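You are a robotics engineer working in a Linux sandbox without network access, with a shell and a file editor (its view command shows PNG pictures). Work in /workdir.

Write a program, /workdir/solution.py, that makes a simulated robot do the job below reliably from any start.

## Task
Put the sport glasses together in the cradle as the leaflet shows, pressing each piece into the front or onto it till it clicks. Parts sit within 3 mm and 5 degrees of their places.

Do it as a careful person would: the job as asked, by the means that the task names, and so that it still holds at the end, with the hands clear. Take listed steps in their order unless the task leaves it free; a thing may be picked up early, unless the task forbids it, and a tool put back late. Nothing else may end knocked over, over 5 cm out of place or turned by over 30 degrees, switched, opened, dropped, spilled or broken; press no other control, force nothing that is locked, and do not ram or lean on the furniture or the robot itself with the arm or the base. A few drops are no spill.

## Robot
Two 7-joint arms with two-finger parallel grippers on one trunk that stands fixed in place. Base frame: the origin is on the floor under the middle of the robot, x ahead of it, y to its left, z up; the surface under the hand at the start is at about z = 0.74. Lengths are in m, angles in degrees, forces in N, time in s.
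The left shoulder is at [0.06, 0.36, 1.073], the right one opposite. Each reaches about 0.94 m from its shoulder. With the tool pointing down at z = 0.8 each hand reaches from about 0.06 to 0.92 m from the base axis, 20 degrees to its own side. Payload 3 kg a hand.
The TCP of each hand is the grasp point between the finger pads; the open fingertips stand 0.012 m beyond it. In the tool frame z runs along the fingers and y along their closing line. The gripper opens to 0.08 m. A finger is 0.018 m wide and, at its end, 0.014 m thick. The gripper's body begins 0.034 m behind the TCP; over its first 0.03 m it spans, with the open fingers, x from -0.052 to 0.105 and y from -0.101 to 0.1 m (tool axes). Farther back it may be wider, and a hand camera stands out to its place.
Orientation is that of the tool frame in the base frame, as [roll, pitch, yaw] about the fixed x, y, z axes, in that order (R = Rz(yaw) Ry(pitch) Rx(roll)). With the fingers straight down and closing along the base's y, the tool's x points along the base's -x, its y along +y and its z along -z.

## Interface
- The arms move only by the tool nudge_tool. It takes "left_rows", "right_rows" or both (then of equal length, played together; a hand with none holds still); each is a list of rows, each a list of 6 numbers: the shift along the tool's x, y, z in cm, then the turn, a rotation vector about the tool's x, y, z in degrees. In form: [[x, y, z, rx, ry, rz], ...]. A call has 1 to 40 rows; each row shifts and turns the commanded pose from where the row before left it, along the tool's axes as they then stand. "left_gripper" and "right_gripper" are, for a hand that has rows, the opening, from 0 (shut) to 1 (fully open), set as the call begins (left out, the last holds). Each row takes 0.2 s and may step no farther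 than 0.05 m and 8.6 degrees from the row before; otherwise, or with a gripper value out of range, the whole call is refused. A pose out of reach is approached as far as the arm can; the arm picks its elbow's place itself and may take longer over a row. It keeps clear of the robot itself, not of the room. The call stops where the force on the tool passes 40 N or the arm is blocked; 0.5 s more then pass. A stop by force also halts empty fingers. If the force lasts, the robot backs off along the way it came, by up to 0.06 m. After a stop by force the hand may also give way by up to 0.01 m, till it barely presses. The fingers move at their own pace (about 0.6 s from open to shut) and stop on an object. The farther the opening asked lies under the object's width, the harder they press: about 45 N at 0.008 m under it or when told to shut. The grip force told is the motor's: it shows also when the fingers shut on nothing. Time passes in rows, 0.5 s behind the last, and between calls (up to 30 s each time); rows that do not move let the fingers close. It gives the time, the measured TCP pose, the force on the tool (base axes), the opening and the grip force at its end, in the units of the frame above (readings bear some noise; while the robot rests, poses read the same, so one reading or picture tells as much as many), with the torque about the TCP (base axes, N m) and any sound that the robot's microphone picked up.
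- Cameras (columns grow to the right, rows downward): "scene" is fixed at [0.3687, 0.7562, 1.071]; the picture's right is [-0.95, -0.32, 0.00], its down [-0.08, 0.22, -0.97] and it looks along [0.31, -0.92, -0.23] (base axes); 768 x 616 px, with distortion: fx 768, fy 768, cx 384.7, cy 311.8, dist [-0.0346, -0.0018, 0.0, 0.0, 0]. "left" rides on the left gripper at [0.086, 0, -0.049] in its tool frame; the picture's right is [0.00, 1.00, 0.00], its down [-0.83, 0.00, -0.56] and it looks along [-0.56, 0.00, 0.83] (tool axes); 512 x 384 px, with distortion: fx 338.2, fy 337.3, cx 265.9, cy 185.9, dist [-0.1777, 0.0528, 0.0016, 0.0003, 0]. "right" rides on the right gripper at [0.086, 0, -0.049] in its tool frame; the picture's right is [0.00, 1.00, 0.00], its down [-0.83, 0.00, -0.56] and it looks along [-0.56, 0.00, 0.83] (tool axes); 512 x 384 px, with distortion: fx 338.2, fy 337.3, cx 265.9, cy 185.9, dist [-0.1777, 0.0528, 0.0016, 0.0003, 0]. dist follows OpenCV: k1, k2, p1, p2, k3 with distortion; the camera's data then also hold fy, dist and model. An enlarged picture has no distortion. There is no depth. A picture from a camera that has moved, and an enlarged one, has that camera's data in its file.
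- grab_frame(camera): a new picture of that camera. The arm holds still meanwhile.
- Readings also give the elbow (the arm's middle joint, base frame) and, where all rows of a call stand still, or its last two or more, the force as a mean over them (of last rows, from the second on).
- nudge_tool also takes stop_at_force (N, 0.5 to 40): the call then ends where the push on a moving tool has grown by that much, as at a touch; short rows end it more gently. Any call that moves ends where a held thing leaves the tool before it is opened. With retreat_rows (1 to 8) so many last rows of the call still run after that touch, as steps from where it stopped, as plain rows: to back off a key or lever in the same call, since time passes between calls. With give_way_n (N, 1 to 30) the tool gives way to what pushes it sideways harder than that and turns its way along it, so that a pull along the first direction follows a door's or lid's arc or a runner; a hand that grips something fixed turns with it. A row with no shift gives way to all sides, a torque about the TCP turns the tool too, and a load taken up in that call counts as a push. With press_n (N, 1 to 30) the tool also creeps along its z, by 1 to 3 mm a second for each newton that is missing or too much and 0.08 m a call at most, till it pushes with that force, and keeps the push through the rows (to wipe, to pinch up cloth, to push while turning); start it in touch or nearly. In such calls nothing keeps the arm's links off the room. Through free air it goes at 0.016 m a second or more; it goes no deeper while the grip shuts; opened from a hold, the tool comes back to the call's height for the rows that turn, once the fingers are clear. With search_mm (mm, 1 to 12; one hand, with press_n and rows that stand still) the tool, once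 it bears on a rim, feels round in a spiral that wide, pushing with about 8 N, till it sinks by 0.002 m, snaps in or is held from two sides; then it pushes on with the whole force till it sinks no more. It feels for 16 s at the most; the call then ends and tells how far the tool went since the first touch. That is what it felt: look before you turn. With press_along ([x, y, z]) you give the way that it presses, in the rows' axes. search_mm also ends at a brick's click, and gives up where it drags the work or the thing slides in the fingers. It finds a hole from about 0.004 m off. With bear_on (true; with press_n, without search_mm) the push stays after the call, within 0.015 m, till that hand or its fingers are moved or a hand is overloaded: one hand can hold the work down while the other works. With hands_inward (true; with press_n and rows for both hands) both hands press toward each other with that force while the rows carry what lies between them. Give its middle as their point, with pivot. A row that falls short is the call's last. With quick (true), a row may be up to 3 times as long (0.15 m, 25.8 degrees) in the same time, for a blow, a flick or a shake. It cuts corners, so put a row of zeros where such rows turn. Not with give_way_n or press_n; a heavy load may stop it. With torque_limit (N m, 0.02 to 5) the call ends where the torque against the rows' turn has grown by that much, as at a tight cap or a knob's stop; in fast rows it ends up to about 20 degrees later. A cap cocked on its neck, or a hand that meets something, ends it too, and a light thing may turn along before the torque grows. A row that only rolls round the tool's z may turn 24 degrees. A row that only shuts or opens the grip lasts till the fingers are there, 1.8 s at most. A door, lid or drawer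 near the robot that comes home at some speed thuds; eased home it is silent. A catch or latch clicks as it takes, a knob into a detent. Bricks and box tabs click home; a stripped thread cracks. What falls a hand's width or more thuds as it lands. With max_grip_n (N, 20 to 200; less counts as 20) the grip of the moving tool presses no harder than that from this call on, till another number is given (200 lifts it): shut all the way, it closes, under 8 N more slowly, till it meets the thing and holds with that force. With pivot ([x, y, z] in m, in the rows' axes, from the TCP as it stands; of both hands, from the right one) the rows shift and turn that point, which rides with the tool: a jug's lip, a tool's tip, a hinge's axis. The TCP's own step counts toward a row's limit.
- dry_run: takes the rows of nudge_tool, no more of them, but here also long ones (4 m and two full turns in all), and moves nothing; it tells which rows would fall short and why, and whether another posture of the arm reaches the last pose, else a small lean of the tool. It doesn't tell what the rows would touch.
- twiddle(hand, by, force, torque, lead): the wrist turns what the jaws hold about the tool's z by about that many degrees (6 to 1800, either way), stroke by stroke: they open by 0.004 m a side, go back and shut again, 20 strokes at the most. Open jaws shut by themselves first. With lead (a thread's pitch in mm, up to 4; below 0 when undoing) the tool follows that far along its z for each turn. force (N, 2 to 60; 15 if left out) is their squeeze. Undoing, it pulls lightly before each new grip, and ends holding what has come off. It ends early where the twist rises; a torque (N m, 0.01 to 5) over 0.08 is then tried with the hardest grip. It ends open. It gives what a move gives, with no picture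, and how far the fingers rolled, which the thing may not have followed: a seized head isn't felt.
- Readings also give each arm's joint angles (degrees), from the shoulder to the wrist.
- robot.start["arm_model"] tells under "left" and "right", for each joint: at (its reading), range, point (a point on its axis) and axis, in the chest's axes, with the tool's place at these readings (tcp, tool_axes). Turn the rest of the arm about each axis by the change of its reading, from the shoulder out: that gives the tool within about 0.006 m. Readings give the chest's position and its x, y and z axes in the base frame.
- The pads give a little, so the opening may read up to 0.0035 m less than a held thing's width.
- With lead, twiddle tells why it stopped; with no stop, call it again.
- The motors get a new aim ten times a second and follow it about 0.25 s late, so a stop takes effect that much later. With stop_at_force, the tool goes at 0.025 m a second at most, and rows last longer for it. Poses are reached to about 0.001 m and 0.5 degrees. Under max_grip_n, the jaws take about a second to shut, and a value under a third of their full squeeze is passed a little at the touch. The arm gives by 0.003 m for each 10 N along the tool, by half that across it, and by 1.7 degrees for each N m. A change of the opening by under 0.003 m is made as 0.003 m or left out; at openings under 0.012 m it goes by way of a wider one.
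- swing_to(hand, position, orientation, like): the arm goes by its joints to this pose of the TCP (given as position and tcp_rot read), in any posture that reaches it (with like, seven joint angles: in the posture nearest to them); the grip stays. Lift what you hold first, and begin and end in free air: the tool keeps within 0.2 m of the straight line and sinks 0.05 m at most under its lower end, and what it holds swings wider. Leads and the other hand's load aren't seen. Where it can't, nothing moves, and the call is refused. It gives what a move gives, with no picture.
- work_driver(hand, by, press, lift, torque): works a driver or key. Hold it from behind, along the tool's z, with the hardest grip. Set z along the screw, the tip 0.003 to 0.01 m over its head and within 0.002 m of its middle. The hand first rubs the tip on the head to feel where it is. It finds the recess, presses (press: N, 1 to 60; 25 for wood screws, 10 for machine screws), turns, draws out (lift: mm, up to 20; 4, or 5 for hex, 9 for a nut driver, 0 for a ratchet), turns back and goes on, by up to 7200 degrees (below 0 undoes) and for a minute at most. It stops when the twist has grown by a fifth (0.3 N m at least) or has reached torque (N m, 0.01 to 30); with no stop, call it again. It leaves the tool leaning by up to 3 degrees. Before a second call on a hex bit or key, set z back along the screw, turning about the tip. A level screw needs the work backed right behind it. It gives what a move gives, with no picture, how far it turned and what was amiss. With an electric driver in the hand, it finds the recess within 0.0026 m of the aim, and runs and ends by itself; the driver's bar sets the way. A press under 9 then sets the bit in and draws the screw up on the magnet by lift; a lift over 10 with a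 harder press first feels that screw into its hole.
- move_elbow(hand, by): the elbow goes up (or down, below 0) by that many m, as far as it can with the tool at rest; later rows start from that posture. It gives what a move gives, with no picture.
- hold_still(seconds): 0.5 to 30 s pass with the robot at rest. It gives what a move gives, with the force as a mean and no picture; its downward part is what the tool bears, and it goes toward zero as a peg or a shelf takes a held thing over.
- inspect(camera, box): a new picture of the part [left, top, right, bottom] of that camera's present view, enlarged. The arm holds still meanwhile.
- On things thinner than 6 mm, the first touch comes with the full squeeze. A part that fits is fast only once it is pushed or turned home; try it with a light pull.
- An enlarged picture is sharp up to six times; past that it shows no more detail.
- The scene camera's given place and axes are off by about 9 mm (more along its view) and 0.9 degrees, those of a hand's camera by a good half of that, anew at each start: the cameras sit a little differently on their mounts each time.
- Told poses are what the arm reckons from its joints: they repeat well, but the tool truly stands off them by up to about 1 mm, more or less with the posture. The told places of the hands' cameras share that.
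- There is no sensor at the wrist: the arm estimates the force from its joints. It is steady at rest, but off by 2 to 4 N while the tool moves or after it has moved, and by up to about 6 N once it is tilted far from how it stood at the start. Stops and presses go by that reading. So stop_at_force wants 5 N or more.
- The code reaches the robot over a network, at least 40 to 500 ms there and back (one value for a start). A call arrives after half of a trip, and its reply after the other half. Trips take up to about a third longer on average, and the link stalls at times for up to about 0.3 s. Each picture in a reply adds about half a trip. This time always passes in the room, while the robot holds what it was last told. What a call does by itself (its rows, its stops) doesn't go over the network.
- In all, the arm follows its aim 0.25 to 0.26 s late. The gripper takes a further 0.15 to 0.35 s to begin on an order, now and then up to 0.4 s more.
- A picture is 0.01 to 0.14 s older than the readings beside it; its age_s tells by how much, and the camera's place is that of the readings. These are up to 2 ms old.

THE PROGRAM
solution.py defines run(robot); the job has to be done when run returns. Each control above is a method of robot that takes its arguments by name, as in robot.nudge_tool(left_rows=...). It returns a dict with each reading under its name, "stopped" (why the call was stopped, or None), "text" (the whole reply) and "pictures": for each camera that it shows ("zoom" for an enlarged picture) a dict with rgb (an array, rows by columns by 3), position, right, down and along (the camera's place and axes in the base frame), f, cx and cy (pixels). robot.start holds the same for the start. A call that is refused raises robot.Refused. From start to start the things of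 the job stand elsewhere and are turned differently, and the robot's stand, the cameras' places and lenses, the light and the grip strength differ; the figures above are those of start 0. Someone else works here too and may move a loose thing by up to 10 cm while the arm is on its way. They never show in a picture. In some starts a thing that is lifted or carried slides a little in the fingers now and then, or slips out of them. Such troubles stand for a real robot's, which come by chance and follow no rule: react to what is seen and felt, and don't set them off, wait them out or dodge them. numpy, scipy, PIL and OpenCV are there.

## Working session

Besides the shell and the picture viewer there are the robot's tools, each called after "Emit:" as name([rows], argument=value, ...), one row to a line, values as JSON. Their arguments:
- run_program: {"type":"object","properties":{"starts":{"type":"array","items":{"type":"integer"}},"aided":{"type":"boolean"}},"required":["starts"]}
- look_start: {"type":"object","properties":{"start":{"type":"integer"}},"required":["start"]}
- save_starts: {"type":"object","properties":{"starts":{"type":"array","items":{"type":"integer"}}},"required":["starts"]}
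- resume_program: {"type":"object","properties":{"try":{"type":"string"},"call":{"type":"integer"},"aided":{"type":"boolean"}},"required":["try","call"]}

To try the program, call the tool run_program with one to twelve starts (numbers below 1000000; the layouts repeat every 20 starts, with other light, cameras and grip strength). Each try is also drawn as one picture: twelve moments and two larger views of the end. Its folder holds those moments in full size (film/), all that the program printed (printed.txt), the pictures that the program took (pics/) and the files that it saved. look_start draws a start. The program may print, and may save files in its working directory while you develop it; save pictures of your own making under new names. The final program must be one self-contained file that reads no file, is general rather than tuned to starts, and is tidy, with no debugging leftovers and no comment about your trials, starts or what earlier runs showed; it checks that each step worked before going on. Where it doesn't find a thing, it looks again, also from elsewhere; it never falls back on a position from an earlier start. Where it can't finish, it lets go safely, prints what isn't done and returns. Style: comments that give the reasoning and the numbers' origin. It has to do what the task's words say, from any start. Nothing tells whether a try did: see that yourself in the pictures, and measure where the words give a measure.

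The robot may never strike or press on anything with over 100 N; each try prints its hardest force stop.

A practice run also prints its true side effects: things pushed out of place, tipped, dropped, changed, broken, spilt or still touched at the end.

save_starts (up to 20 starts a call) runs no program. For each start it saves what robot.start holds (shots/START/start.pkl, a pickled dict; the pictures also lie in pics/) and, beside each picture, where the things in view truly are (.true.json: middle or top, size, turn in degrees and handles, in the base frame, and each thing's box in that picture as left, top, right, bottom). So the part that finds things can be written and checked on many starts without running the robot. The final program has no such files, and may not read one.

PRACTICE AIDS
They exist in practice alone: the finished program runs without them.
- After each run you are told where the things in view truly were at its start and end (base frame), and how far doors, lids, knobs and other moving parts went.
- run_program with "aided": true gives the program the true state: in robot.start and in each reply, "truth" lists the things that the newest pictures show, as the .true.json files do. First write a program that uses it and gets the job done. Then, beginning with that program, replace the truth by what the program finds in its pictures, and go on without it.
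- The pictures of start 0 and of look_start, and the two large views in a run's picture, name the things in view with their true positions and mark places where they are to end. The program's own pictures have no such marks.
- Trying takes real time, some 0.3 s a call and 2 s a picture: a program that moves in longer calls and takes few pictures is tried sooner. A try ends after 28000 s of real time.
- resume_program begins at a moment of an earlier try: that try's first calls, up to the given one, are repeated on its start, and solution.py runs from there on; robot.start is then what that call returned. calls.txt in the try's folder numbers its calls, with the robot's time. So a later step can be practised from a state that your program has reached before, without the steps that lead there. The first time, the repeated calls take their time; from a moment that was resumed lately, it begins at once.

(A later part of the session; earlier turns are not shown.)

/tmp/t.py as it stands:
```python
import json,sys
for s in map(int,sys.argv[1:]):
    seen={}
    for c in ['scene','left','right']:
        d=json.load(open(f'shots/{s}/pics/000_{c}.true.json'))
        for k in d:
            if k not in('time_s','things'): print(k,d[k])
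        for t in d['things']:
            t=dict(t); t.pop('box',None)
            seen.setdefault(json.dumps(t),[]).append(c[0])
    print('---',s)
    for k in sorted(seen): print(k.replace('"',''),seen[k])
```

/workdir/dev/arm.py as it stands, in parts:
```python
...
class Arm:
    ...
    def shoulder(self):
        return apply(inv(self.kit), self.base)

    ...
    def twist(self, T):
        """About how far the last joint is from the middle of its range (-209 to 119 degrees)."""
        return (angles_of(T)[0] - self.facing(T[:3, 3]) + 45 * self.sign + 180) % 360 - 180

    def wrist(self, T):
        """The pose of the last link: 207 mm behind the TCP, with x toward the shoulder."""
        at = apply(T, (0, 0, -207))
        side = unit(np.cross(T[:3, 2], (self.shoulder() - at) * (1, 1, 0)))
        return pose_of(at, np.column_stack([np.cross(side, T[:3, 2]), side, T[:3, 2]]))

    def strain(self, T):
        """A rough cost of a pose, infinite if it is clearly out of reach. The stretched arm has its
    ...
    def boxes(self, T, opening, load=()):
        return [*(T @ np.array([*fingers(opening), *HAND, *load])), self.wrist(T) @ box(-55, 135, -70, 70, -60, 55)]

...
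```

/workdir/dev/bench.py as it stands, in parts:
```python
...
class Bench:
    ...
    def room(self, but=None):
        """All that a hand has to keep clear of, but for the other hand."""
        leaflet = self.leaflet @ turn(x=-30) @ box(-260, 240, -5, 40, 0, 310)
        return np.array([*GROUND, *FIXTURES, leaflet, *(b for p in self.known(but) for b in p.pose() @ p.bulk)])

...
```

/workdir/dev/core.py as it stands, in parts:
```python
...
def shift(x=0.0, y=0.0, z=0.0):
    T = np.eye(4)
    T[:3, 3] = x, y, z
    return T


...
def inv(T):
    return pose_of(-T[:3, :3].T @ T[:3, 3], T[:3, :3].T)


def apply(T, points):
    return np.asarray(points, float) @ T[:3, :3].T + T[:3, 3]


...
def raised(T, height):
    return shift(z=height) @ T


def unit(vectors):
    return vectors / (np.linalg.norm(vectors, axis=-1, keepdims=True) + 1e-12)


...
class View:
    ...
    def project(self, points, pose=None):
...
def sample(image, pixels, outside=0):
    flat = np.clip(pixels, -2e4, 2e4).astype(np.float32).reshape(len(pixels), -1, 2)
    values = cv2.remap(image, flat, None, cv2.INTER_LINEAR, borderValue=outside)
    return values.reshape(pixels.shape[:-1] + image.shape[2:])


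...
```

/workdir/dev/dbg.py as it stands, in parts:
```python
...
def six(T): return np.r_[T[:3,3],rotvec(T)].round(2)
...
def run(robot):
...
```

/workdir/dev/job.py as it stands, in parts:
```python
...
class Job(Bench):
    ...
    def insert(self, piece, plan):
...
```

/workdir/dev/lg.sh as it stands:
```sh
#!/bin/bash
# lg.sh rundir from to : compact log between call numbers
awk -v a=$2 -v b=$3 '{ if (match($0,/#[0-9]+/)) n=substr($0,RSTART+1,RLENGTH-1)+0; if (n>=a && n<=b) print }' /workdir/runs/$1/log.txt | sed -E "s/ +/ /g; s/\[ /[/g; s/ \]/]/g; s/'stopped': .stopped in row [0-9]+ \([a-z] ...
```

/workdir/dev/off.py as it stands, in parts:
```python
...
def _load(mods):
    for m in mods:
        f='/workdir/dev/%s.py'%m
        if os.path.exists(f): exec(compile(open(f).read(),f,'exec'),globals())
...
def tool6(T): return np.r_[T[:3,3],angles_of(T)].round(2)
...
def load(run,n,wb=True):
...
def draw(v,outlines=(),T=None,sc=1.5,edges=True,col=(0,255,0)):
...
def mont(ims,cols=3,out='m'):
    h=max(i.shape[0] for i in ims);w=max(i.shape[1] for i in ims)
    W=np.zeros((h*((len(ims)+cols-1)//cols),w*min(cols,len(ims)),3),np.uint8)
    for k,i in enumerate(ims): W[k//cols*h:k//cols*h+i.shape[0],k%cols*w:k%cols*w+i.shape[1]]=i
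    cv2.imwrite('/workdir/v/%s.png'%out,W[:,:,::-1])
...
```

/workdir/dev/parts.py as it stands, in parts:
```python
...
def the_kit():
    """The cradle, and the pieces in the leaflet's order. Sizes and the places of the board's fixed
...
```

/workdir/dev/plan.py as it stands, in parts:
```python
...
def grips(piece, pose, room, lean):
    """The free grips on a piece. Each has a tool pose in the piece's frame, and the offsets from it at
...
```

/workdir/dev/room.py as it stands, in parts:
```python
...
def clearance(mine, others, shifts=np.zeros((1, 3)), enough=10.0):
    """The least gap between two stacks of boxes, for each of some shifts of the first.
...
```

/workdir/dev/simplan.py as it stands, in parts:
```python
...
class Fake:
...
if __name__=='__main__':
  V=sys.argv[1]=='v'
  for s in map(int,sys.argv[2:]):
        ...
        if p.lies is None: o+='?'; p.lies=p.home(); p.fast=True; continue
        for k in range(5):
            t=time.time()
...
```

```bash
cd /workdir/dev && cat > /tmp/b.py <<'E'
import sys; sys.path.insert(0,'/workdir/dev')
from off import *
for r,lo in (('015_start13',500),('015_start2',750)):
  r='/workdir/runs/'+r
  for f in sorted(glob.glob(r+'/p*.pkl')):
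    n=int(f[-8:-4])
    if n<lo: continue
    d=pickle.load(open(f,'rb')); K=d['kit']; o=''
    for t in d['truth']:
        if 'brow' in t['name'] or 'front' in t['name']:
            c=apply(inv(K),np.array(t['centre'])*1000)
            if abs(c[0])<100: o+=' | %s %s %s'%(t['name'][:4],c.round(1), (apply(inv(d['tool']),c).round(1),np.array(t['size'])*1000) if 'brow' in t['name'] else '')
    print(n,tool6(d['tool']).round(1)[:4],o.replace('array',''))
    if n>lo+400 or n>960: break
E
python3 /tmp/b.py | cut -c1-220; ./lg.sh 015_start13 840 870 170 | grep -v "pic p"
```

```text
510 [  46.1 -165.5   98.7   29.9]  | fram [ 0.2  3.7 19.7]  | brow [  42.3 -156.6    4.9] (([-9.7, -1.2, 93.8]), ([44.,  8., 11.]))
514 [  75.8 -135.1   89.4  119.9]  | fram [ 0.2  3.7 19.7]  | brow [  42.3 -156.6    4.9] (([-11.3,   1.8,  92.8]), ([44.,  8., 11.]))
518 [   4.5 -175.    89.5  -60.1]  | fram [ 0.2  3.7 19.7]  | brow [  42.3 -156.6    4.9] (([-13.8,  -2.7,  93.4]), ([44.,  8., 11.]))
524 [  41.7 -156.4   59.2  135. ]  | fram [ 0.2  3.7 19.7]  | brow [  42.3 -156.6    4.9] (([ 0.2,  0.6, 54.3]), ([44.,  8., 11.]))
535 [-32.6  26.4  77.1  90.1]  | fram [ 0.2  3.7 19.7]  | brow [-32.8  26.4  68.7] (([-0.2, -0. ,  8.4]), ([44.,  8., 11.]))
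536 [-32.6  26.4  77.1  90.1]  | fram [ 0.2  3.7 19.7]  | brow [-32.8  26.4  68.7] (([-0.2, -0. ,  8.4]), ([44.,  8., 11.]))
582 [-30.8  26.3  78.8  91.1]  | fram [ 0.2  3.7 19.7]  | brow [-30.8  26.5  70.7] (([-0.4, -0.2,  8.1]), ([44.,  8., 11.]))
583 [-30.8  26.3  78.8  91.1]  | fram [ 0.2  3.7 19.7]  | brow [-30.8  26.5  70.7] (([-0.4, -0.2,  8.1]), ([44.,  8., 11.]))
639 [  48.  -166.8   96.8   30.1]  | fram [-0.8  3.7 19.7]  | brow [  44.2 -154.5    4.9] (([-12.6,  -2.7,  91.9]), ([44.,  8., 11.]))
643 [  77.1 -134.9   88.2  120.1]  | fram [-0.8  3.7 19.7]  | brow [  44.2 -154.5    4.9] (([-10.6,  -0.1,  91.1]), ([44.,  8., 11.]))
647 [   6.6 -176.2   88.7  -59.8]  | fram [-0.8  3.7 19.7]  | brow [  44.2 -154.5    4.9] (([-15.2,   0.1,  93.1]), ([44.,  8., 11.]))
653 [  43.9 -154.8   59.7  135.3]  | fram [-0.8  3.7 19.7]  | brow [  44.2 -154.5    4.9] (([ 0.5, -0.1, 54.8]), ([44.,  8., 11.]))
664 [-33.1  26.5  77.1  90.1]  | fram [-0.8  3.7 19.7]  | brow [-32.8  26.4  68.7] (([0.3, 0.1, 8.4]), ([44.,  8., 11.]))
665 [-33.1  26.5  77.1  90.1]  | fram [-0.8  3.7 19.7]  | brow [-32.8  26.4  68.7] (([0.3, 0.1, 8.4]), ([44.,  8., 11.]))
711 [-31.4  27.6  79.   89.5]  | fram [-0.8  3.7 19.7]  | brow [-30.9  27.5  70.7] (([0.2, 0.2, 8.3]), ([44.,  8., 11.]))
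712 [-31.4  27.6  79.   89.5]  | fram [-0.8  3.7 19.7]  | brow [-30.9  27.5  70.7] (([0.2, 0.2, 8.3]), ([44.,  8., 11.]))
768 [  49.7 -164.8   97.4   30. ]  | fram [ 0.2  3.7 19.7]  | brow [  45.1 -153.5    4.9] (([-12.3,  -1.3,  92.5]), ([44.,  8., 11.]))
772 [  79.4 -134.2   88.4  120.1]  | fram [ 0.2  3.7 19.7]  | brow [  45.1 -153.5    4.9] (([-11.1,  -0.9,  91.7]), ([44.,  8., 11.]))
776 [   8.1 -174.9   88.4  -60. ]  | fram [ 0.2  3.7 19.7]  | brow [  45.1 -153.5    4.9] (([-14.3,  -0.1,  92.8]), ([44.,  8., 11.]))
782 [  45.6 -152.7   59.   135.1]  | fram [ 0.2  3.7 19.7]  | brow [  45.1 -153.5    4.9] (([-0.9,  0.2, 54.1]), ([44.,  8., 11.]))
793 [-34.9  27.2  77.7  89.8]  | fram [ 0.2  3.7 19.7]  | brow [-34.8  27.3  68.7] (([ 0. , -0.1,  9. ]), ([44.,  8., 11.]))
794 [-34.9  27.2  77.7  89.8]  | fram [ 0.2  3.7 19.7]  | brow [-34.8  27.3  68.7] (([ 0. , -0.1,  9. ]), ([44.,  8., 11.]))
840 [-30.2  27.6  79.6  89.8]  | fram [-0.8  3.7 19.7]  | brow [-29.9  27.5  70.7] (([-0.1,  0.1,  8.9]), ([44.,  8., 11.]))
841 [-30.2  27.6  79.6  89.8]  | fram [-0.8  3.7 19.7]  | brow [-29.9  27.5  70.7] (([-0.1,  0.1,  8.9]), ([44.,  8., 11.]))
753 [ -82.2 -148.3   83.6  -29.8]  | fram [ 0.7  2.3 19.3]  | brow [ -80.6 -156.2    4.5] (([ 6.1, -5.7, 79.1]), ([44.,  8., 11.])) | brow [  47.9 -187.6    3.3] (([ -30.5, -132.8,   79.7]), ([44.,  8., 11.]))
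757 [ -93.7 -140.5   81.2 -119.6]  | fram [ 0.7  2.3 19.3]  | brow [ -80.6 -156.2    4.5] (([ 5.7, -7.4, 78.8]), ([44.,  8., 11.])) | brow [  47.9 -187.6    3.3] (([-114.8,   28.8,  119.6]), ([44.,  8., 11.]))
761 [ -66.5 -169.6   81.1   60.1]  | fram [ 0.7  2.3 19.3]  | brow [ -80.6 -156.2    4.5] (([ 5.8, -4.6, 78.8]), ([44.,  8., 11.])) | brow [  47.9 -187.6    3.3] (([126.9, -41.5,  40.5]), ([44.,  8., 11.]))
767 [ -80.4 -155.7   58.8  -89.9]  | fram [ 0.7  2.3 19.3]  | brow [ -80.6 -156.2    4.5] (([ 0.3, -0.8, 54.3]), ([44.,  8., 11.])) | brow [  47.9 -187.6    3.3] (([-128.1,  -32.5,   55.6]), ([44.,  8., 11.]))
778 [-33.8  26.8  78.8 -90.2]  | fram [ 0.7  2.3 19.3]  | brow [-33.3  26.5  70.3] (([-0.5, -0.2,  8.5]), ([44.,  8., 11.])) | brow [  47.9 -187.6    3.3] (([ -82.2, -213.8,   76.5]), ([44.,  8., 11.]))
779 [-33.8  26.8  78.8 -90.2]  | fram [ 0.7  2.3 19.3]  | brow [-33.3  26.5  70.3] (([-0.5, -0.2,  8.5]), ([44.,  8., 11.])) | brow [  47.9 -187.6    3.3] (([ -82.2, -213.8,   76.5]), ([44.,  8., 11.]))
825 [-36.8  26.8  80.  -90.3]  | fram [ 0.5  3.2 19.3]  | brow [-36.3  26.2  71.3] (([-0.8, -0.6,  8.7]), ([44.,  8., 11.])) | brow [  47.9 -187.6    3.3] (([ -88.3, -213.8,   74. ]), ([44.,  8., 11.]))
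826 [-36.8  26.8  80.  -90.3]  | fram [ 0.5  3.2 19.3]  | brow [-36.3  26.2  71.3] (([-0.8, -0.6,  8.7]), ([44.,  8., 11.])) | brow [  47.9 -187.6    3.3] (([ -88.3, -213.8,   74. ]), ([44.,  8., 11.]))
863 [  49.8 -194.2   60.9 -164.3]  | fram [ 1.5  3.4 19.3]  | brow [-32.4  26.6  24.3] (([105.8, -19.5, 212.7]), ([44.,  8., 11.])) | brow [  47.9 -187.6    3.3] (([-43. ,   0. ,  38.9]), ([44.,  8., 11.]))
885 [  -2.5 -147.3   83.2  -30. ]  | fram [ 1.5  3.4 19.3]  | brow [-32.4  26.6  24.3] (([-136.2,  112.7,   57.9]), ([44.,  8., 11.])) | brow [  -1.1 -156.     4.3] (([ 6.2, -5.6, 78.8]), ([44.,  8., 11.]))
889 [ -13.5 -140.9   81.  -120. ]  | fram [ 1.5  3.4 19.3]  | brow [-32.4  26.6  24.3] (([112.4, 135.8,  23.5]), ([44.,  8., 11.])) | brow [  -1.1 -156.     4.3] (([ 5.8, -6.8, 78.6]), ([44.,  8., 11.]))
893 [  13.6 -169.    80.9   60.1]  | fram [ 1.5  3.4 19.3]  | brow [-32.4  26.6  24.3] (([-113.2, -146.8,   96. ]), ([44.,  8., 11.])) | brow [  -1.1 -156.     4.3] (([ 5.3, -4. , 78.8]), ([44.,  8., 11.]))
900 [  -1.  -155.4   59.4 -135. ]  | fram [ 1.5  3.4 19.3]  | brow [-32.4  26.6  24.3] (([150.8, 106.6,  35.1]), ([44.,  8., 11.])) | brow [  -1.1 -156.     4.3] (([-0.4, -0.5, 55.1]), ([44.,  8., 11.]))
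911 [ 35.6  26.9  78.  -90.7]  | fram [ 1.5  3.4 19.3]  | brow [-32.4  26.6  24.3] (([68.1, -0.9, 53.6]), ([44.,  8., 11.])) | brow [35.2 26.4 68.2] (([ 0.5, -0.4,  9.8]), ([44.,  8., 11.]))
912 [ 35.6  26.9  78.  -90.7]  | fram [ 1.5  3.4 19.3]  | brow [-32.4  26.6  24.3] (([68.1, -0.9, 53.6]), ([44.,  8., 11.])) | brow [35.2 26.4 68.2] (([ 0.5, -0.4,  9.8]), ([44.,  8., 11.]))
958 [ 33.7  26.7  79.7 -90.6]  | fram [ 1.5  3.4 19.3]  | brow [-32.4  26.6  24.3] (([64.3, -0.5, 57.6]), ([44.,  8., 11.])) | brow [33.5 14.1 22.2] (([ -1.8, -12.2,  57.5]), ([44.,  8., 11.]))
959 [ 33.7  26.7  79.7 -90.6]  | fram [ 1.5  3.4 19.3]  | brow [-32.4  26.6  24.3] (([64.3, -0.5, 57.6]), ([44.,  8., 11.])) | brow [33.5 14.1 22.2] (([ -1.8, -12.2,  57.5]), ([44.,  8., 11.]))
1006 [ 34.3  32.1  82.2 -30.1]  | fram [ 1.5  3.4 19.3]  | brow [-32.4  26.6  24.3] (([38.2, 55.3, 57.5]), ([44.,  8., 11.])) | brow [33.5 14.1 22.2] (([16. , -7.9, 60. ]), ([44.,  8., 11.]))
> check front #840
 fit check p0841 by [-0.65 -0.14 0 0 0 -0.51] share 0.82
 fit check p0841 by [-0.65 -0.14 0 0 0 -0.52] share 0.82
 fit check p0841 by [-0.65 -0.13 0 0 0 -0.52] share 0.82
< check True [-0.03 4.29 14 0 0 -0.66] TRUE-est [-0.8 -0.6 -0.6] tilt 0 yaw -1
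> feel_in brow pad #841
 #842 r move 4 to [-32.51 28 55.52 89.22 1.17 -0.23] err [-0.1 0.2 -0.3] F [-0.3 0.9 -0.9] w 7.2 31.8 
 #843 r move 3 to [-32.46 27.91 48.7 89.38 1.16 -0.36] err [-0.3 0.2 0.2] F [-2.1 -1.4 -1.] w 7.2 31.8 
 #844 r move 4 to [-32.34 27.89 44.9 89.22 1.23 -0.4] err [-0.5 0.3 -0.] F [-0.3 -0.8 0.1] w 7.2 32.7 
 #845 r move 3 to [-32.21 27.86 42.55 89.14 1.27 -0.41] err [-0.7 0.2 0.2] F [-1.5 -1 1.2] w 7.2 31.9 
 #846 r touch 18 to [-32 27.89 28.34 89.09 1.29 -0.43] err [-0.6 0.3 10.6] F [-1 -1.6 -0.6] w 7.2 31.9 f6 {STOP}
 #847 r move 1 to [-32.26 27.89 40.99 89.09 1.29 -0.43] err [-0.3 0.4 0.2] F [-1.4 -3 -1.3] w 7.2 32.2 
 #848 r move 3 to [-31.01 28 42.52 89.22 1.17 -0.23] err [0 -0.1 -0.3] F [0.4 -1.9 0.1] w 7.2 32.1 
 #849 r touch 18 to [-31.02 28.05 28.7 89.33 1.16 -0.21] err [-0.3 -0.2 10.3] F [0.4 -1.3 0.6] w 7.2 32.0 f6 {STOP}
 #850 r move 1 to [-31 27.98 40.98 89.12 1.17 -0.25] err [-0.4 -0.1 0.2] F [-0.2 -1 1.1] w 7.2 31.9 
 #851 r move 2 to [-31.76 29.3 42.52 89.22 1.17 -0.23] err [0.9 -0.1 -0.4] F [-0.3 -1.6 -0.8] w 7.2 32.1 
 #852 r touch 17 to [-32.21 29.34 28.75 89.33 1.16 -0.21] err [0.6 -0.3 10.3] F [0.3 -1.2 -1.1] w 7.2 31.9 f6 {STOP}
 #853 r move 1 to [-31.52 29.28 41.07 89.12 1.17 -0.25] err [-0.1 -0.3 -0.6] F [-1.3 0.1 -1.4] w 7.2 31.9 
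 #854 r move 3 to [-33.26 29.3 42.52 89.22 1.17 -0.23] err [-0.2 0.4 0.3] F [-0.6 -0.3 -1.2] w 7.2 32.2 
 #855 r touch 18 to [-33.15 29.11 28.4 89.33 1.16 -0.16] err [-0.1 0.4 10.2] F [-1.1 -1 0.] w 7.2 32.3 f6 {STOP}
 #856 r move 1 to [-33.3 29.39 40.58 89.12 1.17 -0.3] err [0.4 -0.2 -0.7] F [-0.2 -0.9 -0.9] w 7.2 31.7 
 #857 r move 3 to [-34.01 28 42.52 89.22 1.17 -0.23] err [-0.2 0.3 0.2] F [-0.2 -1.5 -0.1] w 7.2 31.8 
 #858 r touch 18 to [-33.91 27.87 28.44 89.03 1.16 -0.21] err [-0.2 0.5 5.8] F [-0.7 -0.5 0.1] w 7.2 32.2 f6 {STOP}
< feel_in True [45.43 -152.38 5.4 0 0 45.2] 
 #859 r touch 31 to [-33.99 27.98 10.29 89.42 1.17 -0.25] err [-0.3 0.5 22.6] F [-0.1 -0.4 4.3] w 7.2 31.6 f27 {STOP, 'heard': 'snap'}
 #860 r jaws 4 to [-33.99 27.98 32.88 89.42 1.17 -0.25] err [0.1 0.3 -0.7] F [-1 -1.6 -0.2] w 13.3 0.1 
 #861 r jaws 1 to [-33.99 27.98 32.88 89.42 1.17 -0.25] err [0.1 0.3 -0.6] F [-1 -1.6 -0.2] w 13.3 0.1 
 #862 r move 3 to [-33.99 27.98 57.88 89.42 1.17 -0.25] err [0 0.6 -0.7] F [1.4 -1.2 -2.3] w 13.3 0.1 
 #863 r move 1 to [-34.01 28.6 77.18 89.01 1.08 -0.27] err [0.4 -0.7 -1.2] F [-0.2 -1.5 -0.7] w 13.3 0.1 
< insert None [-35.64 28.48 23.32 0.16 0.39 -0.97] 
< fit_in None [-35.64 28.48 23.32 0.16 0.39 -0.97] 
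> fit_in brow pad #863
> recover #863
 #864 r recover 3 to [-33.79 28.28 76.58 89.01 1.13 -0.27] err [0.3 -0.1 0.9] F [1.5 -1.9 0.8] w 13.3 0.1 
 #865 r recover 4 to [-33.79 28.28 106.58 89.01 1.13 -0.27] err [0.5 -0.1 1.3] F [-1 -0.1 -0.4] w 13.3 0.0 
< recover None 
> recover #865
 #866 r recover 3 to [-33.79 28.28 106.58 89.01 1.13 -0.27] err [0.4 -0.1 1.] F [-0.9 -0.2 -0.4] w 13.3 0.1 
 #867 r recover 4 to [-33.79 28.28 136.58 89.01 1.13 -0.27] err [-0.1 0.3 0.6] F [0.4 -2 -0.8] w 13.3 0.1 
< recover None 
> recover #867
 #868 r recover 3 to [-33.79 28.28 136.58 89.01 1.13 -0.27] err [-0.2 0.3 0.6] F [0.3 -2 0.4] w 13.3 0.0 
 #869 r recover 4 to [-33.79 28.28 166.58 89.01 1.13 -0.27] err [-0.1 0.1 0.1] F [0 -2.5 -2.7] w 13.3 0.1 
< recover None 
> recover #869
 #870 r recover 3 to [-33.79 28.28 166.58 89.01 1.13 -0.27] err [-0.1 0.1 0.4] F [0.1 -2.5 -2.6] w 13.3 0.2 
```

```bash
cd /workdir/dev && cat t.py; python3 t.py 13 | cut -c1-200; cat > /tmp/c.py <<'E'
import sys; sys.path.insert(0,'/workdir/dev')
from simplan import *
st=pickle.load(open('/workdir/runs/015_start13/state0863.pkl','rb'))
print(six(st['leaflet']))
for p in st['pieces']: print(six(p['lies']),p['fast'])
E
python3 /tmp/c.py; ls ../runs/015_start13 | grep -v "^p[0-9]" | head -40
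```

```text
import json,sys
def truth(s):
    seen={}
    for c in ['scene','left','right']:
        d=json.load(open(f'/workdir/shots/{s}/pics/000_{c}.true.json'))
        for t in d['things']:
            t=dict(t); t.pop('box',None)
            seen[json.dumps(t)]=t
    return [seen[k] for k in sorted(seen) if 'mailer' not in k]
if __name__=='__main__':
  for s in map(int,sys.argv[1:]):
    print('---',s)
    for t in truth(s): print(t['name'],t['centre'],t['yaw'],t['tilt'],t['foot_top_z'])
--- 13
brow pad [0.422, -0.334, 0.744] -85.0 90 [0.74, 0.748]
brow pad [0.812, -0.22, 0.744] -77.0 90 [0.74, 0.748]
ear grip [0.572, -0.01, 0.753] 150.0 90 [0.749, 0.757]
ear grip [0.757, -0.079, 0.753] 19.0 90 [0.749, 0.757]
frame front [0.757, 0.081, 0.767] -93.0 0 [0.761, 0.774]
left mirror lens [0.64, 0.058, 0.764] -93.0 0 [0.763, 0.765]
left sport temple [0.731, -0.312, 0.816] -93.0 3 [0.751, 0.881]
nose pad [0.459, 0.144, 0.749] 177.0 111 [0.74, 0.757]
nose pad [0.579, 0.047, 0.753] 34.0 90 [0.749, 0.756]
nose rest [0.697, 0.286, 0.776] -93.0 0 [0.751, 0.8]
nose rest [0.757, 0.283, 0.776] -93.0 0 [0.751, 0.8]
right mirror lens [0.644, 0.142, 0.764] -93.0 0 [0.763, 0.765]
right sport temple [0.735, -0.238, 0.816] -93.0 3 [0.751, 0.881]
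side shield [0.652, -0.314, 0.772] -93.0 0 [0.751, 0.792]
side shield [0.656, -0.228, 0.772] -93.0 0 [0.751, 0.792]
[  0.   209.07  -9.     0.     0.     6.26]
[ 0.05 -0.72  0.    0.    0.   -0.03] False
[-0.03  4.29 14.    0.    0.   -0.66] False
[-37.78  -0.56  19.88  -0.23  -0.14   0.07] True
[37.07 -0.2  20.43  0.15 -0.23 -0.84] True
[-10.49  -2.25  24.1    0.04   0.3   -0.54] True
[ 11.11  -1.02  23.61   0.24   0.23 179.84] True
[-35.64  28.48  23.32   0.16   0.39  -0.97] True
[127.1  168.72  -5.42 -89.38 -12.38  12.38] False
[142.5  15.5   2.2   0.    0.    0. ] False
[227.5  15.5   2.2   0.    0.    0. ] False
[142.5  95.5   2.3   0.    0.    0. ] False
[227.5  95.5   2.3   0.    0.    0. ] False
[-11.7  107.37   3.57  93.52 -49.65  93.52] False
[-72.84 -80.79   3.98 -62.37  73.44  62.37] False
calls.txt
film
film.png
fits.pkl
log.txt
pics
printed.txt
solution.py
state0120.pkl
state0151.pkl
state0186.pkl
state0221.pkl
state0257.pkl
state0293.pkl
state0339.pkl
state0373.pkl
state0409.pkl
state0446.pkl
state0482.pkl
state0518.pkl
state0647.pkl
state0776.pkl
state0863.pkl
state0865.pkl
state0867.pkl
state0869.pkl
state0871.pkl
state0873.pkl
state0875.pkl
state0877.pkl
state0879.pkl
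state0881.pkl
state0883.pkl
state0885.pkl
state0887.pkl
state0889.pkl
state0891.pkl
state0893.pkl
```

```bash
cd /workdir/dev && cat >> simplan.py <<'E'
def from_state(run,n):
    s=int(run.split('start')[1])%20; J=Job(Fake(s)); st=pickle.load(open('/workdir/runs/%s/state%04d.pkl'%(run,n),'rb'))
    for a,d in zip(J.arms,st['arms']): a.__dict__.update(d)
    for a,d in zip((J.cradle,*J.pieces),st['pieces']): a.__dict__.update(d)
    J.arm=J.arms[st['arm']]; J.leaflet=st['leaflet']; return J,J.pieces[st['no']]
E
cat > /tmp/c.py <<'E'
import sys; sys.path.insert(0,'/workdir/dev')
from simplan import *
J,p=from_state('015_start13',863)
print([a.shoulder() for a in J.arms])
pose=raised(p.lies,0.4); room=J.room(p)
for g in grips(p,pose,room,56):
    T=pose@g.pose; a=J.arms[1]
    print(tool6(T).round(),g.width,g.opening,len(g.offsets),'%.1f'%g.costs.min(),'%.1f'%a.strain(T),'stretch %.0f twist %.0f'%(np.linalg.norm(apply(a.wrist(T),(88,0,0))-a.shoulder()),a.twist(T)),
      '%.1f'%clearance([b for h in range(0, 121, 20) for b in a.boxes(raised(T@shift(*g.offsets[np.argmin(g.costs)]), h), g.opening)], room)[0])
E
OMP_NUM_THREADS=1 python3 /tmp/c.py
```

```text
[array([-415.94, -610.16,  323.98]), array([ 299.81, -576.4 ,  324.19])]
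```

```bash
cd /workdir/dev && python3 - <<'E'
s=open('simplan.py').read()
i=s.index("if __name__"); j=s.index("def from_state")
s=s[:i]+s[j:]+s[i:j]
s=s.replace("V=sys.argv[1]=='v'","V=sys.argv[1][0]=='v'; ONLY=sys.argv[1][1:]")
s=s.replace("        for k in range(5):","        for k in range(5 if not ONLY or p.name[0] in ONLY else 0):")
open('simplan.py','w').write(s)
E
export OMP_NUM_THREADS=1; (python3 simplan.py ve 0 1 2 3 4 5 6 7 8 9 > /tmp/o1 &  python3 simplan.py ve 10 11 12 13 14 15 16 17 18 19 > /tmp/o2; wait); cat /tmp/o1 /tmp/o2 | sed -E 's/ +/ /g; s/\. / /g; s/\.\]/]/g; s/f: l: l: n: n: b: b: s: s: t: t://; s/w [0-9. ]+//'
```

```text
ear g l [ 270 -139 13 -90 -5 0] -> [ 0 -155 14 -90 -5 0] G [-9.1 0 0.2] False 2.1s
ear g l [ 6 -155 15 -90 50 0] -> [-74 14 145 -90 -40 0] G [-10.8 0 5.9] True 0.9s
ear g r [165 -25 13 91 0 0] -> [ 1 -155 13 90 0 0] G [-8.5 0 1 ] False 2.6s
ear g r [ -1 -155 13 90 0 0] -> [ -1 -155 13 90 0 0] G [-8.5 0 -1 ] False 2.0s
ear g r [ -1 -155 13 90 0 0] -> [ -1 -155 13 90 0 0] G [-8.5 0 -1 ] False 2.0s
ear g r [ -1 -155 13 90 0 0] -> [ -1 -155 13 90 0 0] G [-8.5 0 -1 ] False 2.2s
ear g r [ -1 -155 13 90 0 0] -> [ -1 -155 13 90 0 0] G [-8.5 0 -1 ] False 2.2s
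0  e:LL e:RRRRR 14s
ear g l [ 162 -215 4 -10 -0 0] -> [ -0 -155 13 0 -0 0] G [-8.5 0 0 ] False 2.1s
ear g l [ 6 -155 15 -90 50 0] -> [-74 14 145 -90 -40 0] G [-10.8 0 5.9] True 0.8s
ear g r [ 204 -167 15 84 50 0] -> [ 74 14 145 90 -40 0] G [-10.8 0 5.9] True 0.7s
1  e:LL e:R 4s
ear g l [ 176 -85 15 -121 35 0] -> [-75 14 146 -90 -55 0] G [-11.2 0 6.6] True 1.1s
ear g r [165 129 13 -8 -5 0] -> [ 0 -155 14 45 -5 0] G [-9 0.3 0 ] False 1.9s
ear g r [ -4 -159 15 135 50 0] -> [ 74 14 145 90 -40 0] G [-10.8 0 5.9] True 0.9s
2  e:L e:RR 4s
ear g l [ 97 -167 15 -50 40 0] -> [-75 14 146 -90 -50 0] G [-11.2 0 6.1] True 0.8s
ear g r [312 77 4 74 0 0] -> [ -1 -155 13 90 0 0] G [-8.5 0 1 ] False 1.7s
ear g r [ -6 -155 15 90 50 0] -> [ 74 14 145 90 -40 0] G [-10.8 0 5.9] True 0.9s
3  e:L e:RR 3s
ear g l [ 124 -207 4 -176 0 0] -> [ 3 -152 13 -45 0 0] G [-8.5 -4 0 ] False 2.2s
ear g l [ -4 -151 15 45 40 0] -> [-75 14 146 -90 -50 0] G [-11.2 0 6.1] True 1.0s
ear g r [285 99 10 90 -35 0] -> [ 53 14 147 90 55 0] G [-10.4 0 7.9] True 0.8s
4  e:LL e:R 4s
ear g l [-66 -88 13 15 -0 0] -> [ 1 -155 13 -90 0 0] G [-8.5 0 1 ] False 3.4s
ear g l [ 6 -155 15 -90 50 0] -> [-74 14 145 -90 -40 0] G [-10.8 0 5.9] True 0.8s
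ear g r [218 134 14 51 5 0] -> [ -6 -155 14 90 5 0] G [-9.5 0 6.4] False 2.2s
ear g r [ -6 -155 15 90 50 0] -> [ 74 14 145 90 -40 0] G [-10.8 0 5.9] True 0.9s
5  e:LL e:RR 7s
ear g l [ 120 -155 15 -73 50 0] -> [-74 14 145 -90 -40 0] G [-10.8 0 5.9] True 0.9s
ear g r [221 51 13 -18 0 0] -> [ -2 -153 13 45 0 0] G [-8.5 -3 -0 ] False 2.6s
ear g r [ -4 -159 15 135 50 0] -> [ 74 14 145 90 -40 0] G [-10.8 0 5.9] True 1.0s
6  e:L e:RR 4s
ear g r [197 8 13 122 0 0] -> [ -11 -155 13 90 0 0] G [-8.5 -0 11 ] False 2.4s
ear g l [ -10 -155 16 -90 -30 0] -> [-52 14 150 -90 60 0] G [-11.5 0 10.1] True 0.8s
ear g l [-41 76 15 32 15 0] -> [ 0 -143 16 0 15 0] G [-11.2 12.3 0 ] False 6.0s
ear g l [ 1 -155 13 -90 0 0] -> [ 1 -155 13 -90 0 0] G [-8.5 0 1 ] False 2.4s
ear g l [ 1 -155 13 -90 0 0] -> [ 1 -155 13 -90 0 0] G [-8.5 0 1 ] False 2.3s
ear g l [ 1 -155 13 -90 0 0] -> [ 1 -155 13 -90 0 0] G [-8.5 0 1 ] False 2.0s
ear g l [ 1 -155 13 -90 0 0] -> [ 1 -155 13 -90 0 0] G [-8.5 0 1 ] False 2.1s
7  e:RL e:LLLLL 18s
ear g l [-51 97 13 -42 -0 0] -> [ 1 -155 13 -90 0 0] G [-8.5 0 1 ] False 4.0s
ear g l [ 6 -155 15 -90 50 0] -> [-74 14 145 -90 -40 0] G [-10.8 0 5.9] True 0.8s
ear g r [235 191 6 34 -20 0] -> [ -0 -155 15 0 -20 0] G [-10.6 -0.1 0 ] False 1.8s
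ear g r [ -1 -155 13 90 0 0] -> [ -1 -155 13 90 0 0] G [-8.5 0 -1 ] False 2.1s
ear g r [ -1 -155 13 90 0 0] -> [ -1 -155 13 90 0 0] G [-8.5 0 -1 ] False 2.2s
ear g r [ -1 -155 13 90 0 0] -> [ -1 -155 13 90 0 0] G [-8.5 0 -1 ] False 2.3s
ear g r [ -1 -155 13 90 0 0] -> [ -1 -155 13 90 0 0] G [-8.5 0 -1 ] False 2.3s
8  e:LL e:RRRRR 15s
ear g l [ -89 -116 13 -70 0 0] -> [ 1 -155 13 -90 0 0] G [-8.5 0 1 ] False 2.6s
ear g l [ 6 -155 15 -90 50 0] -> [-74 14 145 -90 -40 0] G [-10.8 0 5.9] True 0.8s
ear g r [303 40 7 59 30 0] -> [ 73 14 141 90 -60 0] G [-9.5 0 1.5] True 0.7s
9  e:LL e:R 4s
ear g l [ 293 -150 6 -81 -5 0] -> [ -2 -155 13 -90 -5 0] G [-8.8 -0 2.3] False 1.8s
ear g l [ -10 -155 16 -90 -30 0] -> [-52 14 150 -90 60 0] G [-11.5 0 10.1] True 0.9s
ear g r [124 156 9 3 -0 0] -> [ -2 -155 12 90 0 0] G [-8 0 1.5] False 1.8s
ear g r [ -6 -155 15 90 50 0] -> [ 74 14 145 90 -40 0] G [-10.8 0 5.9] True 0.8s
10  e:LL e:RR 5s
ear g l [-112 -74 16 -64 -30 0] -> [-52 14 150 -90 60 -0] G [-11.5 0 10.1] True 1.5s
11  e:L e:!![ 26 126 4] 12s
ear g r [258 6 13 54 -0 0] -> [ -0 -155 13 0 -0 0] G [-8.5 0 0 ] False 2.5s
ear g l [ 6 -155 15 -90 50 0] -> [-74 14 145 -90 -40 0] G [-10.8 0 5.9] True 0.9s
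ear g l [-23 103 13 -83 0 0] -> [ 1 -155 13 -90 0 0] G [-8.5 0 1 ] False 3.2s
ear g l [ 1 -155 13 -90 0 0] -> [ 1 -155 13 -90 0 0] G [-8.5 0 1 ] False 2.3s
ear g l [ 1 -155 13 -90 0 0] -> [ 1 -155 13 -90 0 0] G [-8.5 0 1 ] False 2.3s
ear g l [ 1 -155 13 -90 0 0] -> [ 1 -155 13 -90 0 0] G [-8.5 0 1 ] False 2.1s
ear g l [ 1 -155 13 -90 0 0] -> [ 1 -155 13 -90 0 0] G [-8.5 0 1 ] False 2.1s
12  e:RL e:LLLLL 15s
ear g l [-75 -86 15 153 50 0] -> [-74 14 145 -90 -40 -0] G [-10.8 0 5.9] True 2.0s
ear g r [-13 108 13 22 -5 0] -> [ -0 -155 14 90 -5 0] G [-9.1 0 0.2] False 3.9s
ear g r [ -6 -155 15 90 50 0] -> [ 74 14 145 90 -40 0] G [-10.8 0 5.9] True 0.9s
13  e:L e:RR 7s
ear g l [ 39 -137 13 -23 -0 0] -> [ 1 -155 13 -90 0 0] G [-8.5 0 1 ] False 2.8s
ear g l [ 6 -155 15 -90 50 0] -> [-74 14 145 -90 -40 0] G [-10.8 0 5.9] True 0.8s
ear g l [-28 133 13 10 -0 0] -> [ 0 -155 13 0 -0 0] G [-8.5 0 0 ] False 2.6s
ear g l [ 1 -155 13 -90 0 0] -> [ 1 -155 13 -90 0 0] G [-8.5 0 1 ] False 2.2s
ear g l [ 1 -155 13 -90 0 0] -> [ 1 -155 13 -90 0 0] G [-8.5 0 1 ] False 2.3s
ear g l [ 1 -155 13 -90 0 0] -> [ 1 -155 13 -90 0 0] G [-8.5 0 1 ] False 2.4s
ear g l [ 1 -155 13 -90 0 0] -> [ 1 -155 13 -90 0 0] G [-8.5 0 1 ] False 2.2s
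14  e:LL e:LLLLL 15s
ear g l [-53 76 13 167 -5 0] -> [ -4 -159 14 -45 -5 0] G [-9 -0 5.8] False 4.5s
ear g l [ -5 -160 15 -45 -35 0] -> [-52 14 146 -90 55 -0] G [-11.2 0 6.6] True 0.9s
ear g r [304 112 5 44 -15 0] -> [ 0 -155 15 135 -15 0] G [-10.2 0 -0.7] False 1.5s
ear g r [ -4 -159 15 135 50 0] -> [ 74 14 145 90 -40 0] G [-10.8 0 5.9] True 0.9s
15  e:LL e:RR 8s
ear g l [-81 -90 13 -62 0 0] -> [ 1 -155 13 -90 0 0] G [-8.5 0 1 ] False 3.4s
ear g l [ 6 -155 15 -90 50 0] -> [-74 14 145 -90 -40 0] G [-10.8 0 5.9] True 0.9s
ear g l [ 3 75 15 -91 0 0] -> [ -2 -155 15 -90 0 0] G [-10.5 0 -2.5] False 4.8s
ear g l [ 1 -155 13 -90 0 0] -> [ 1 -155 13 -90 0 0] G [-8.5 0 1 ] False 2.4s
ear g l [ 1 -155 13 -90 0 0] -> [ 1 -155 13 -90 0 0] G [-8.5 0 1 ] False 2.2s
ear g l [ 1 -155 13 -90 0 0] -> [ 1 -155 13 -90 0 0] G [-8.5 0 1 ] False 2.2s
ear g l [ 1 -155 13 -90 0 0] -> [ 1 -155 13 -90 0 0] G [-8.5 0 1 ] False 2.3s
16  e:LL e:LLLLL 18s
ear g l [-111 -206 7 -180 45 0] -> [-66 14 147 -90 -45 0] G [-2.8 -0 7.8] True 0.7s
ear g l [ 108 -161 13 -135 0 0] -> [ 1 -155 13 -90 0 0] G [-8.5 0 1 ] False 2.5s
ear g l [ 1 -155 13 -90 0 0] -> [ 1 -155 13 -90 0 0] G [-8.5 0 1 ] False 2.3s
ear g l [ 1 -155 13 -90 0 0] -> [ 1 -155 13 -90 0 0] G [-8.5 0 1 ] False 2.3s
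ear g l [ 1 -155 13 -90 0 0] -> [ 1 -155 13 -90 0 0] G [-8.5 0 1 ] False 2.2s
ear g l [ 1 -155 13 -90 0 0] -> [ 1 -155 13 -90 0 0] G [-8.5 0 1 ] False 2.2s
17  e:L e:LLLLL 12s
ear g l [ 183 -186 15 -83 30 0] -> [-75 14 143 -90 -60 0] G [-11.2 0 3.6] True 0.8s
ear g r [104 152 13 0 -0 0] -> [ -1 -155 13 90 0 0] G [-8.5 0 1 ] False 2.1s
ear g r [ -6 -155 15 90 50 0] -> [ 74 14 145 90 -40 0] G [-10.8 0 5.9] True 1.0s
18  e:L e:RR 4s
ear g l [ 157 -211 6 180 45 0] -> [-70 14 143 -90 -45 0] G [-6.4 0 3.5] True 0.7s
ear g r [ 19 -126 15 62 35 0] -> [ 75 14 146 90 -55 0] G [-11.2 0 6.6] True 1.2s
19  e:L e:R 2s
```

```bash
cd /workdir/dev
grep -n -A22 "> measure nose pad #2[5-9]\|> measure nose pad #40" ../runs/015_start2/log.txt | grep -E "pic|measure" | cut -c1-150; cat > /tmp/d.py <<'E'
import sys; sys.path.insert(0,'/workdir/dev')
from off import *
r='/workdir/runs/015_start2'; F=pickle.load(open(r+'/fits.pkl','rb')); cr,P=the_kit()
ims=[]
for f in F:
    if f[1]=='hole_down' and f[2] in (3,4):
        v=load(r,int(f[0][0][1:])); piece=P[f[2]]; T=f[3]
        facing=unit(v.pose[:3,3]-T[:3,3])@T[:3,2]
        face=T@shift(z=np.sign(facing)*piece.size[2]/2)
        grid = np.array([(x, y, 0) for x, y in itertools.product(np.linspace(-0.4, 0.4, 7), repeat=2)])
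        long = np.argmax(piece.size[:2]); beside = np.eye(3)[long] * (piece.size[long] + piece.hole[long] + 1) / 4
        S=(grid * (*piece.hole, 0), grid + beside, grid - beside)
        vals=[np.percentile(sample(v.rgb, v.project(apply(face, p))).mean(-1), 30) for p in S]
        print(v.name,'%.2f'%facing,np.round(vals),'%.2f'%f[4])
        for p in S:
            for q in v.project(apply(face,p[[0,6,42,48]])): cv2.circle(v.rgb,tuple(q.round().astype(int)),1,(255,0,0),-1)
        v.maps={}; ims.append(draw(v,piece.outlines,T,sc=0.7))
mont(ims,4)
E
python3 /tmp/d.py
```

```text
303:> measure nose pad #262
305-   pic p0266 left look
307-   pic p0270 left look
309-   pic p0282 left look
310-< measure True [ -80.36 -155.4     3.16 -127.1     0.39  127.1 ] TRUE-est [0.7 0.3 0.3] tilt 90 yaw 87
312-> pick nose pad #283
317-   pic p0288 left check
467:> measure nose pad #404
469-   pic p0408 left look
471-   pic p0412 left look
473-   pic p0416 left look
474-< measure True [ -79.79 -154.88    3.04   69.61  -69.07   69.61] TRUE-est [ 0.1 -0.2  0.4] tilt 90 yaw 87
476-> pick nose pad #425
481-   pic p0430 left check
p0050 -0.55 [105. 123. 111.] 0.99
p0066 0.59 [101. 102. 102.] 0.84
p0282 -0.68 [ 47.  96. 100.] 0.78
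p0310 -0.49 [101. 129. 130.] 0.82
p0346 0.84 [200. 199. 202.] 0.95
p0408 0.48 [102. 124. 125.] 0.81
p0452 0.84 [ 68. 204. 202.] 0.97
p0488 0.54 [113. 158. 159.] 0.97
p0524 0.84 [187. 186. 189.] 0.95
p0653 0.83 [212. 212. 212.] 0.92
```

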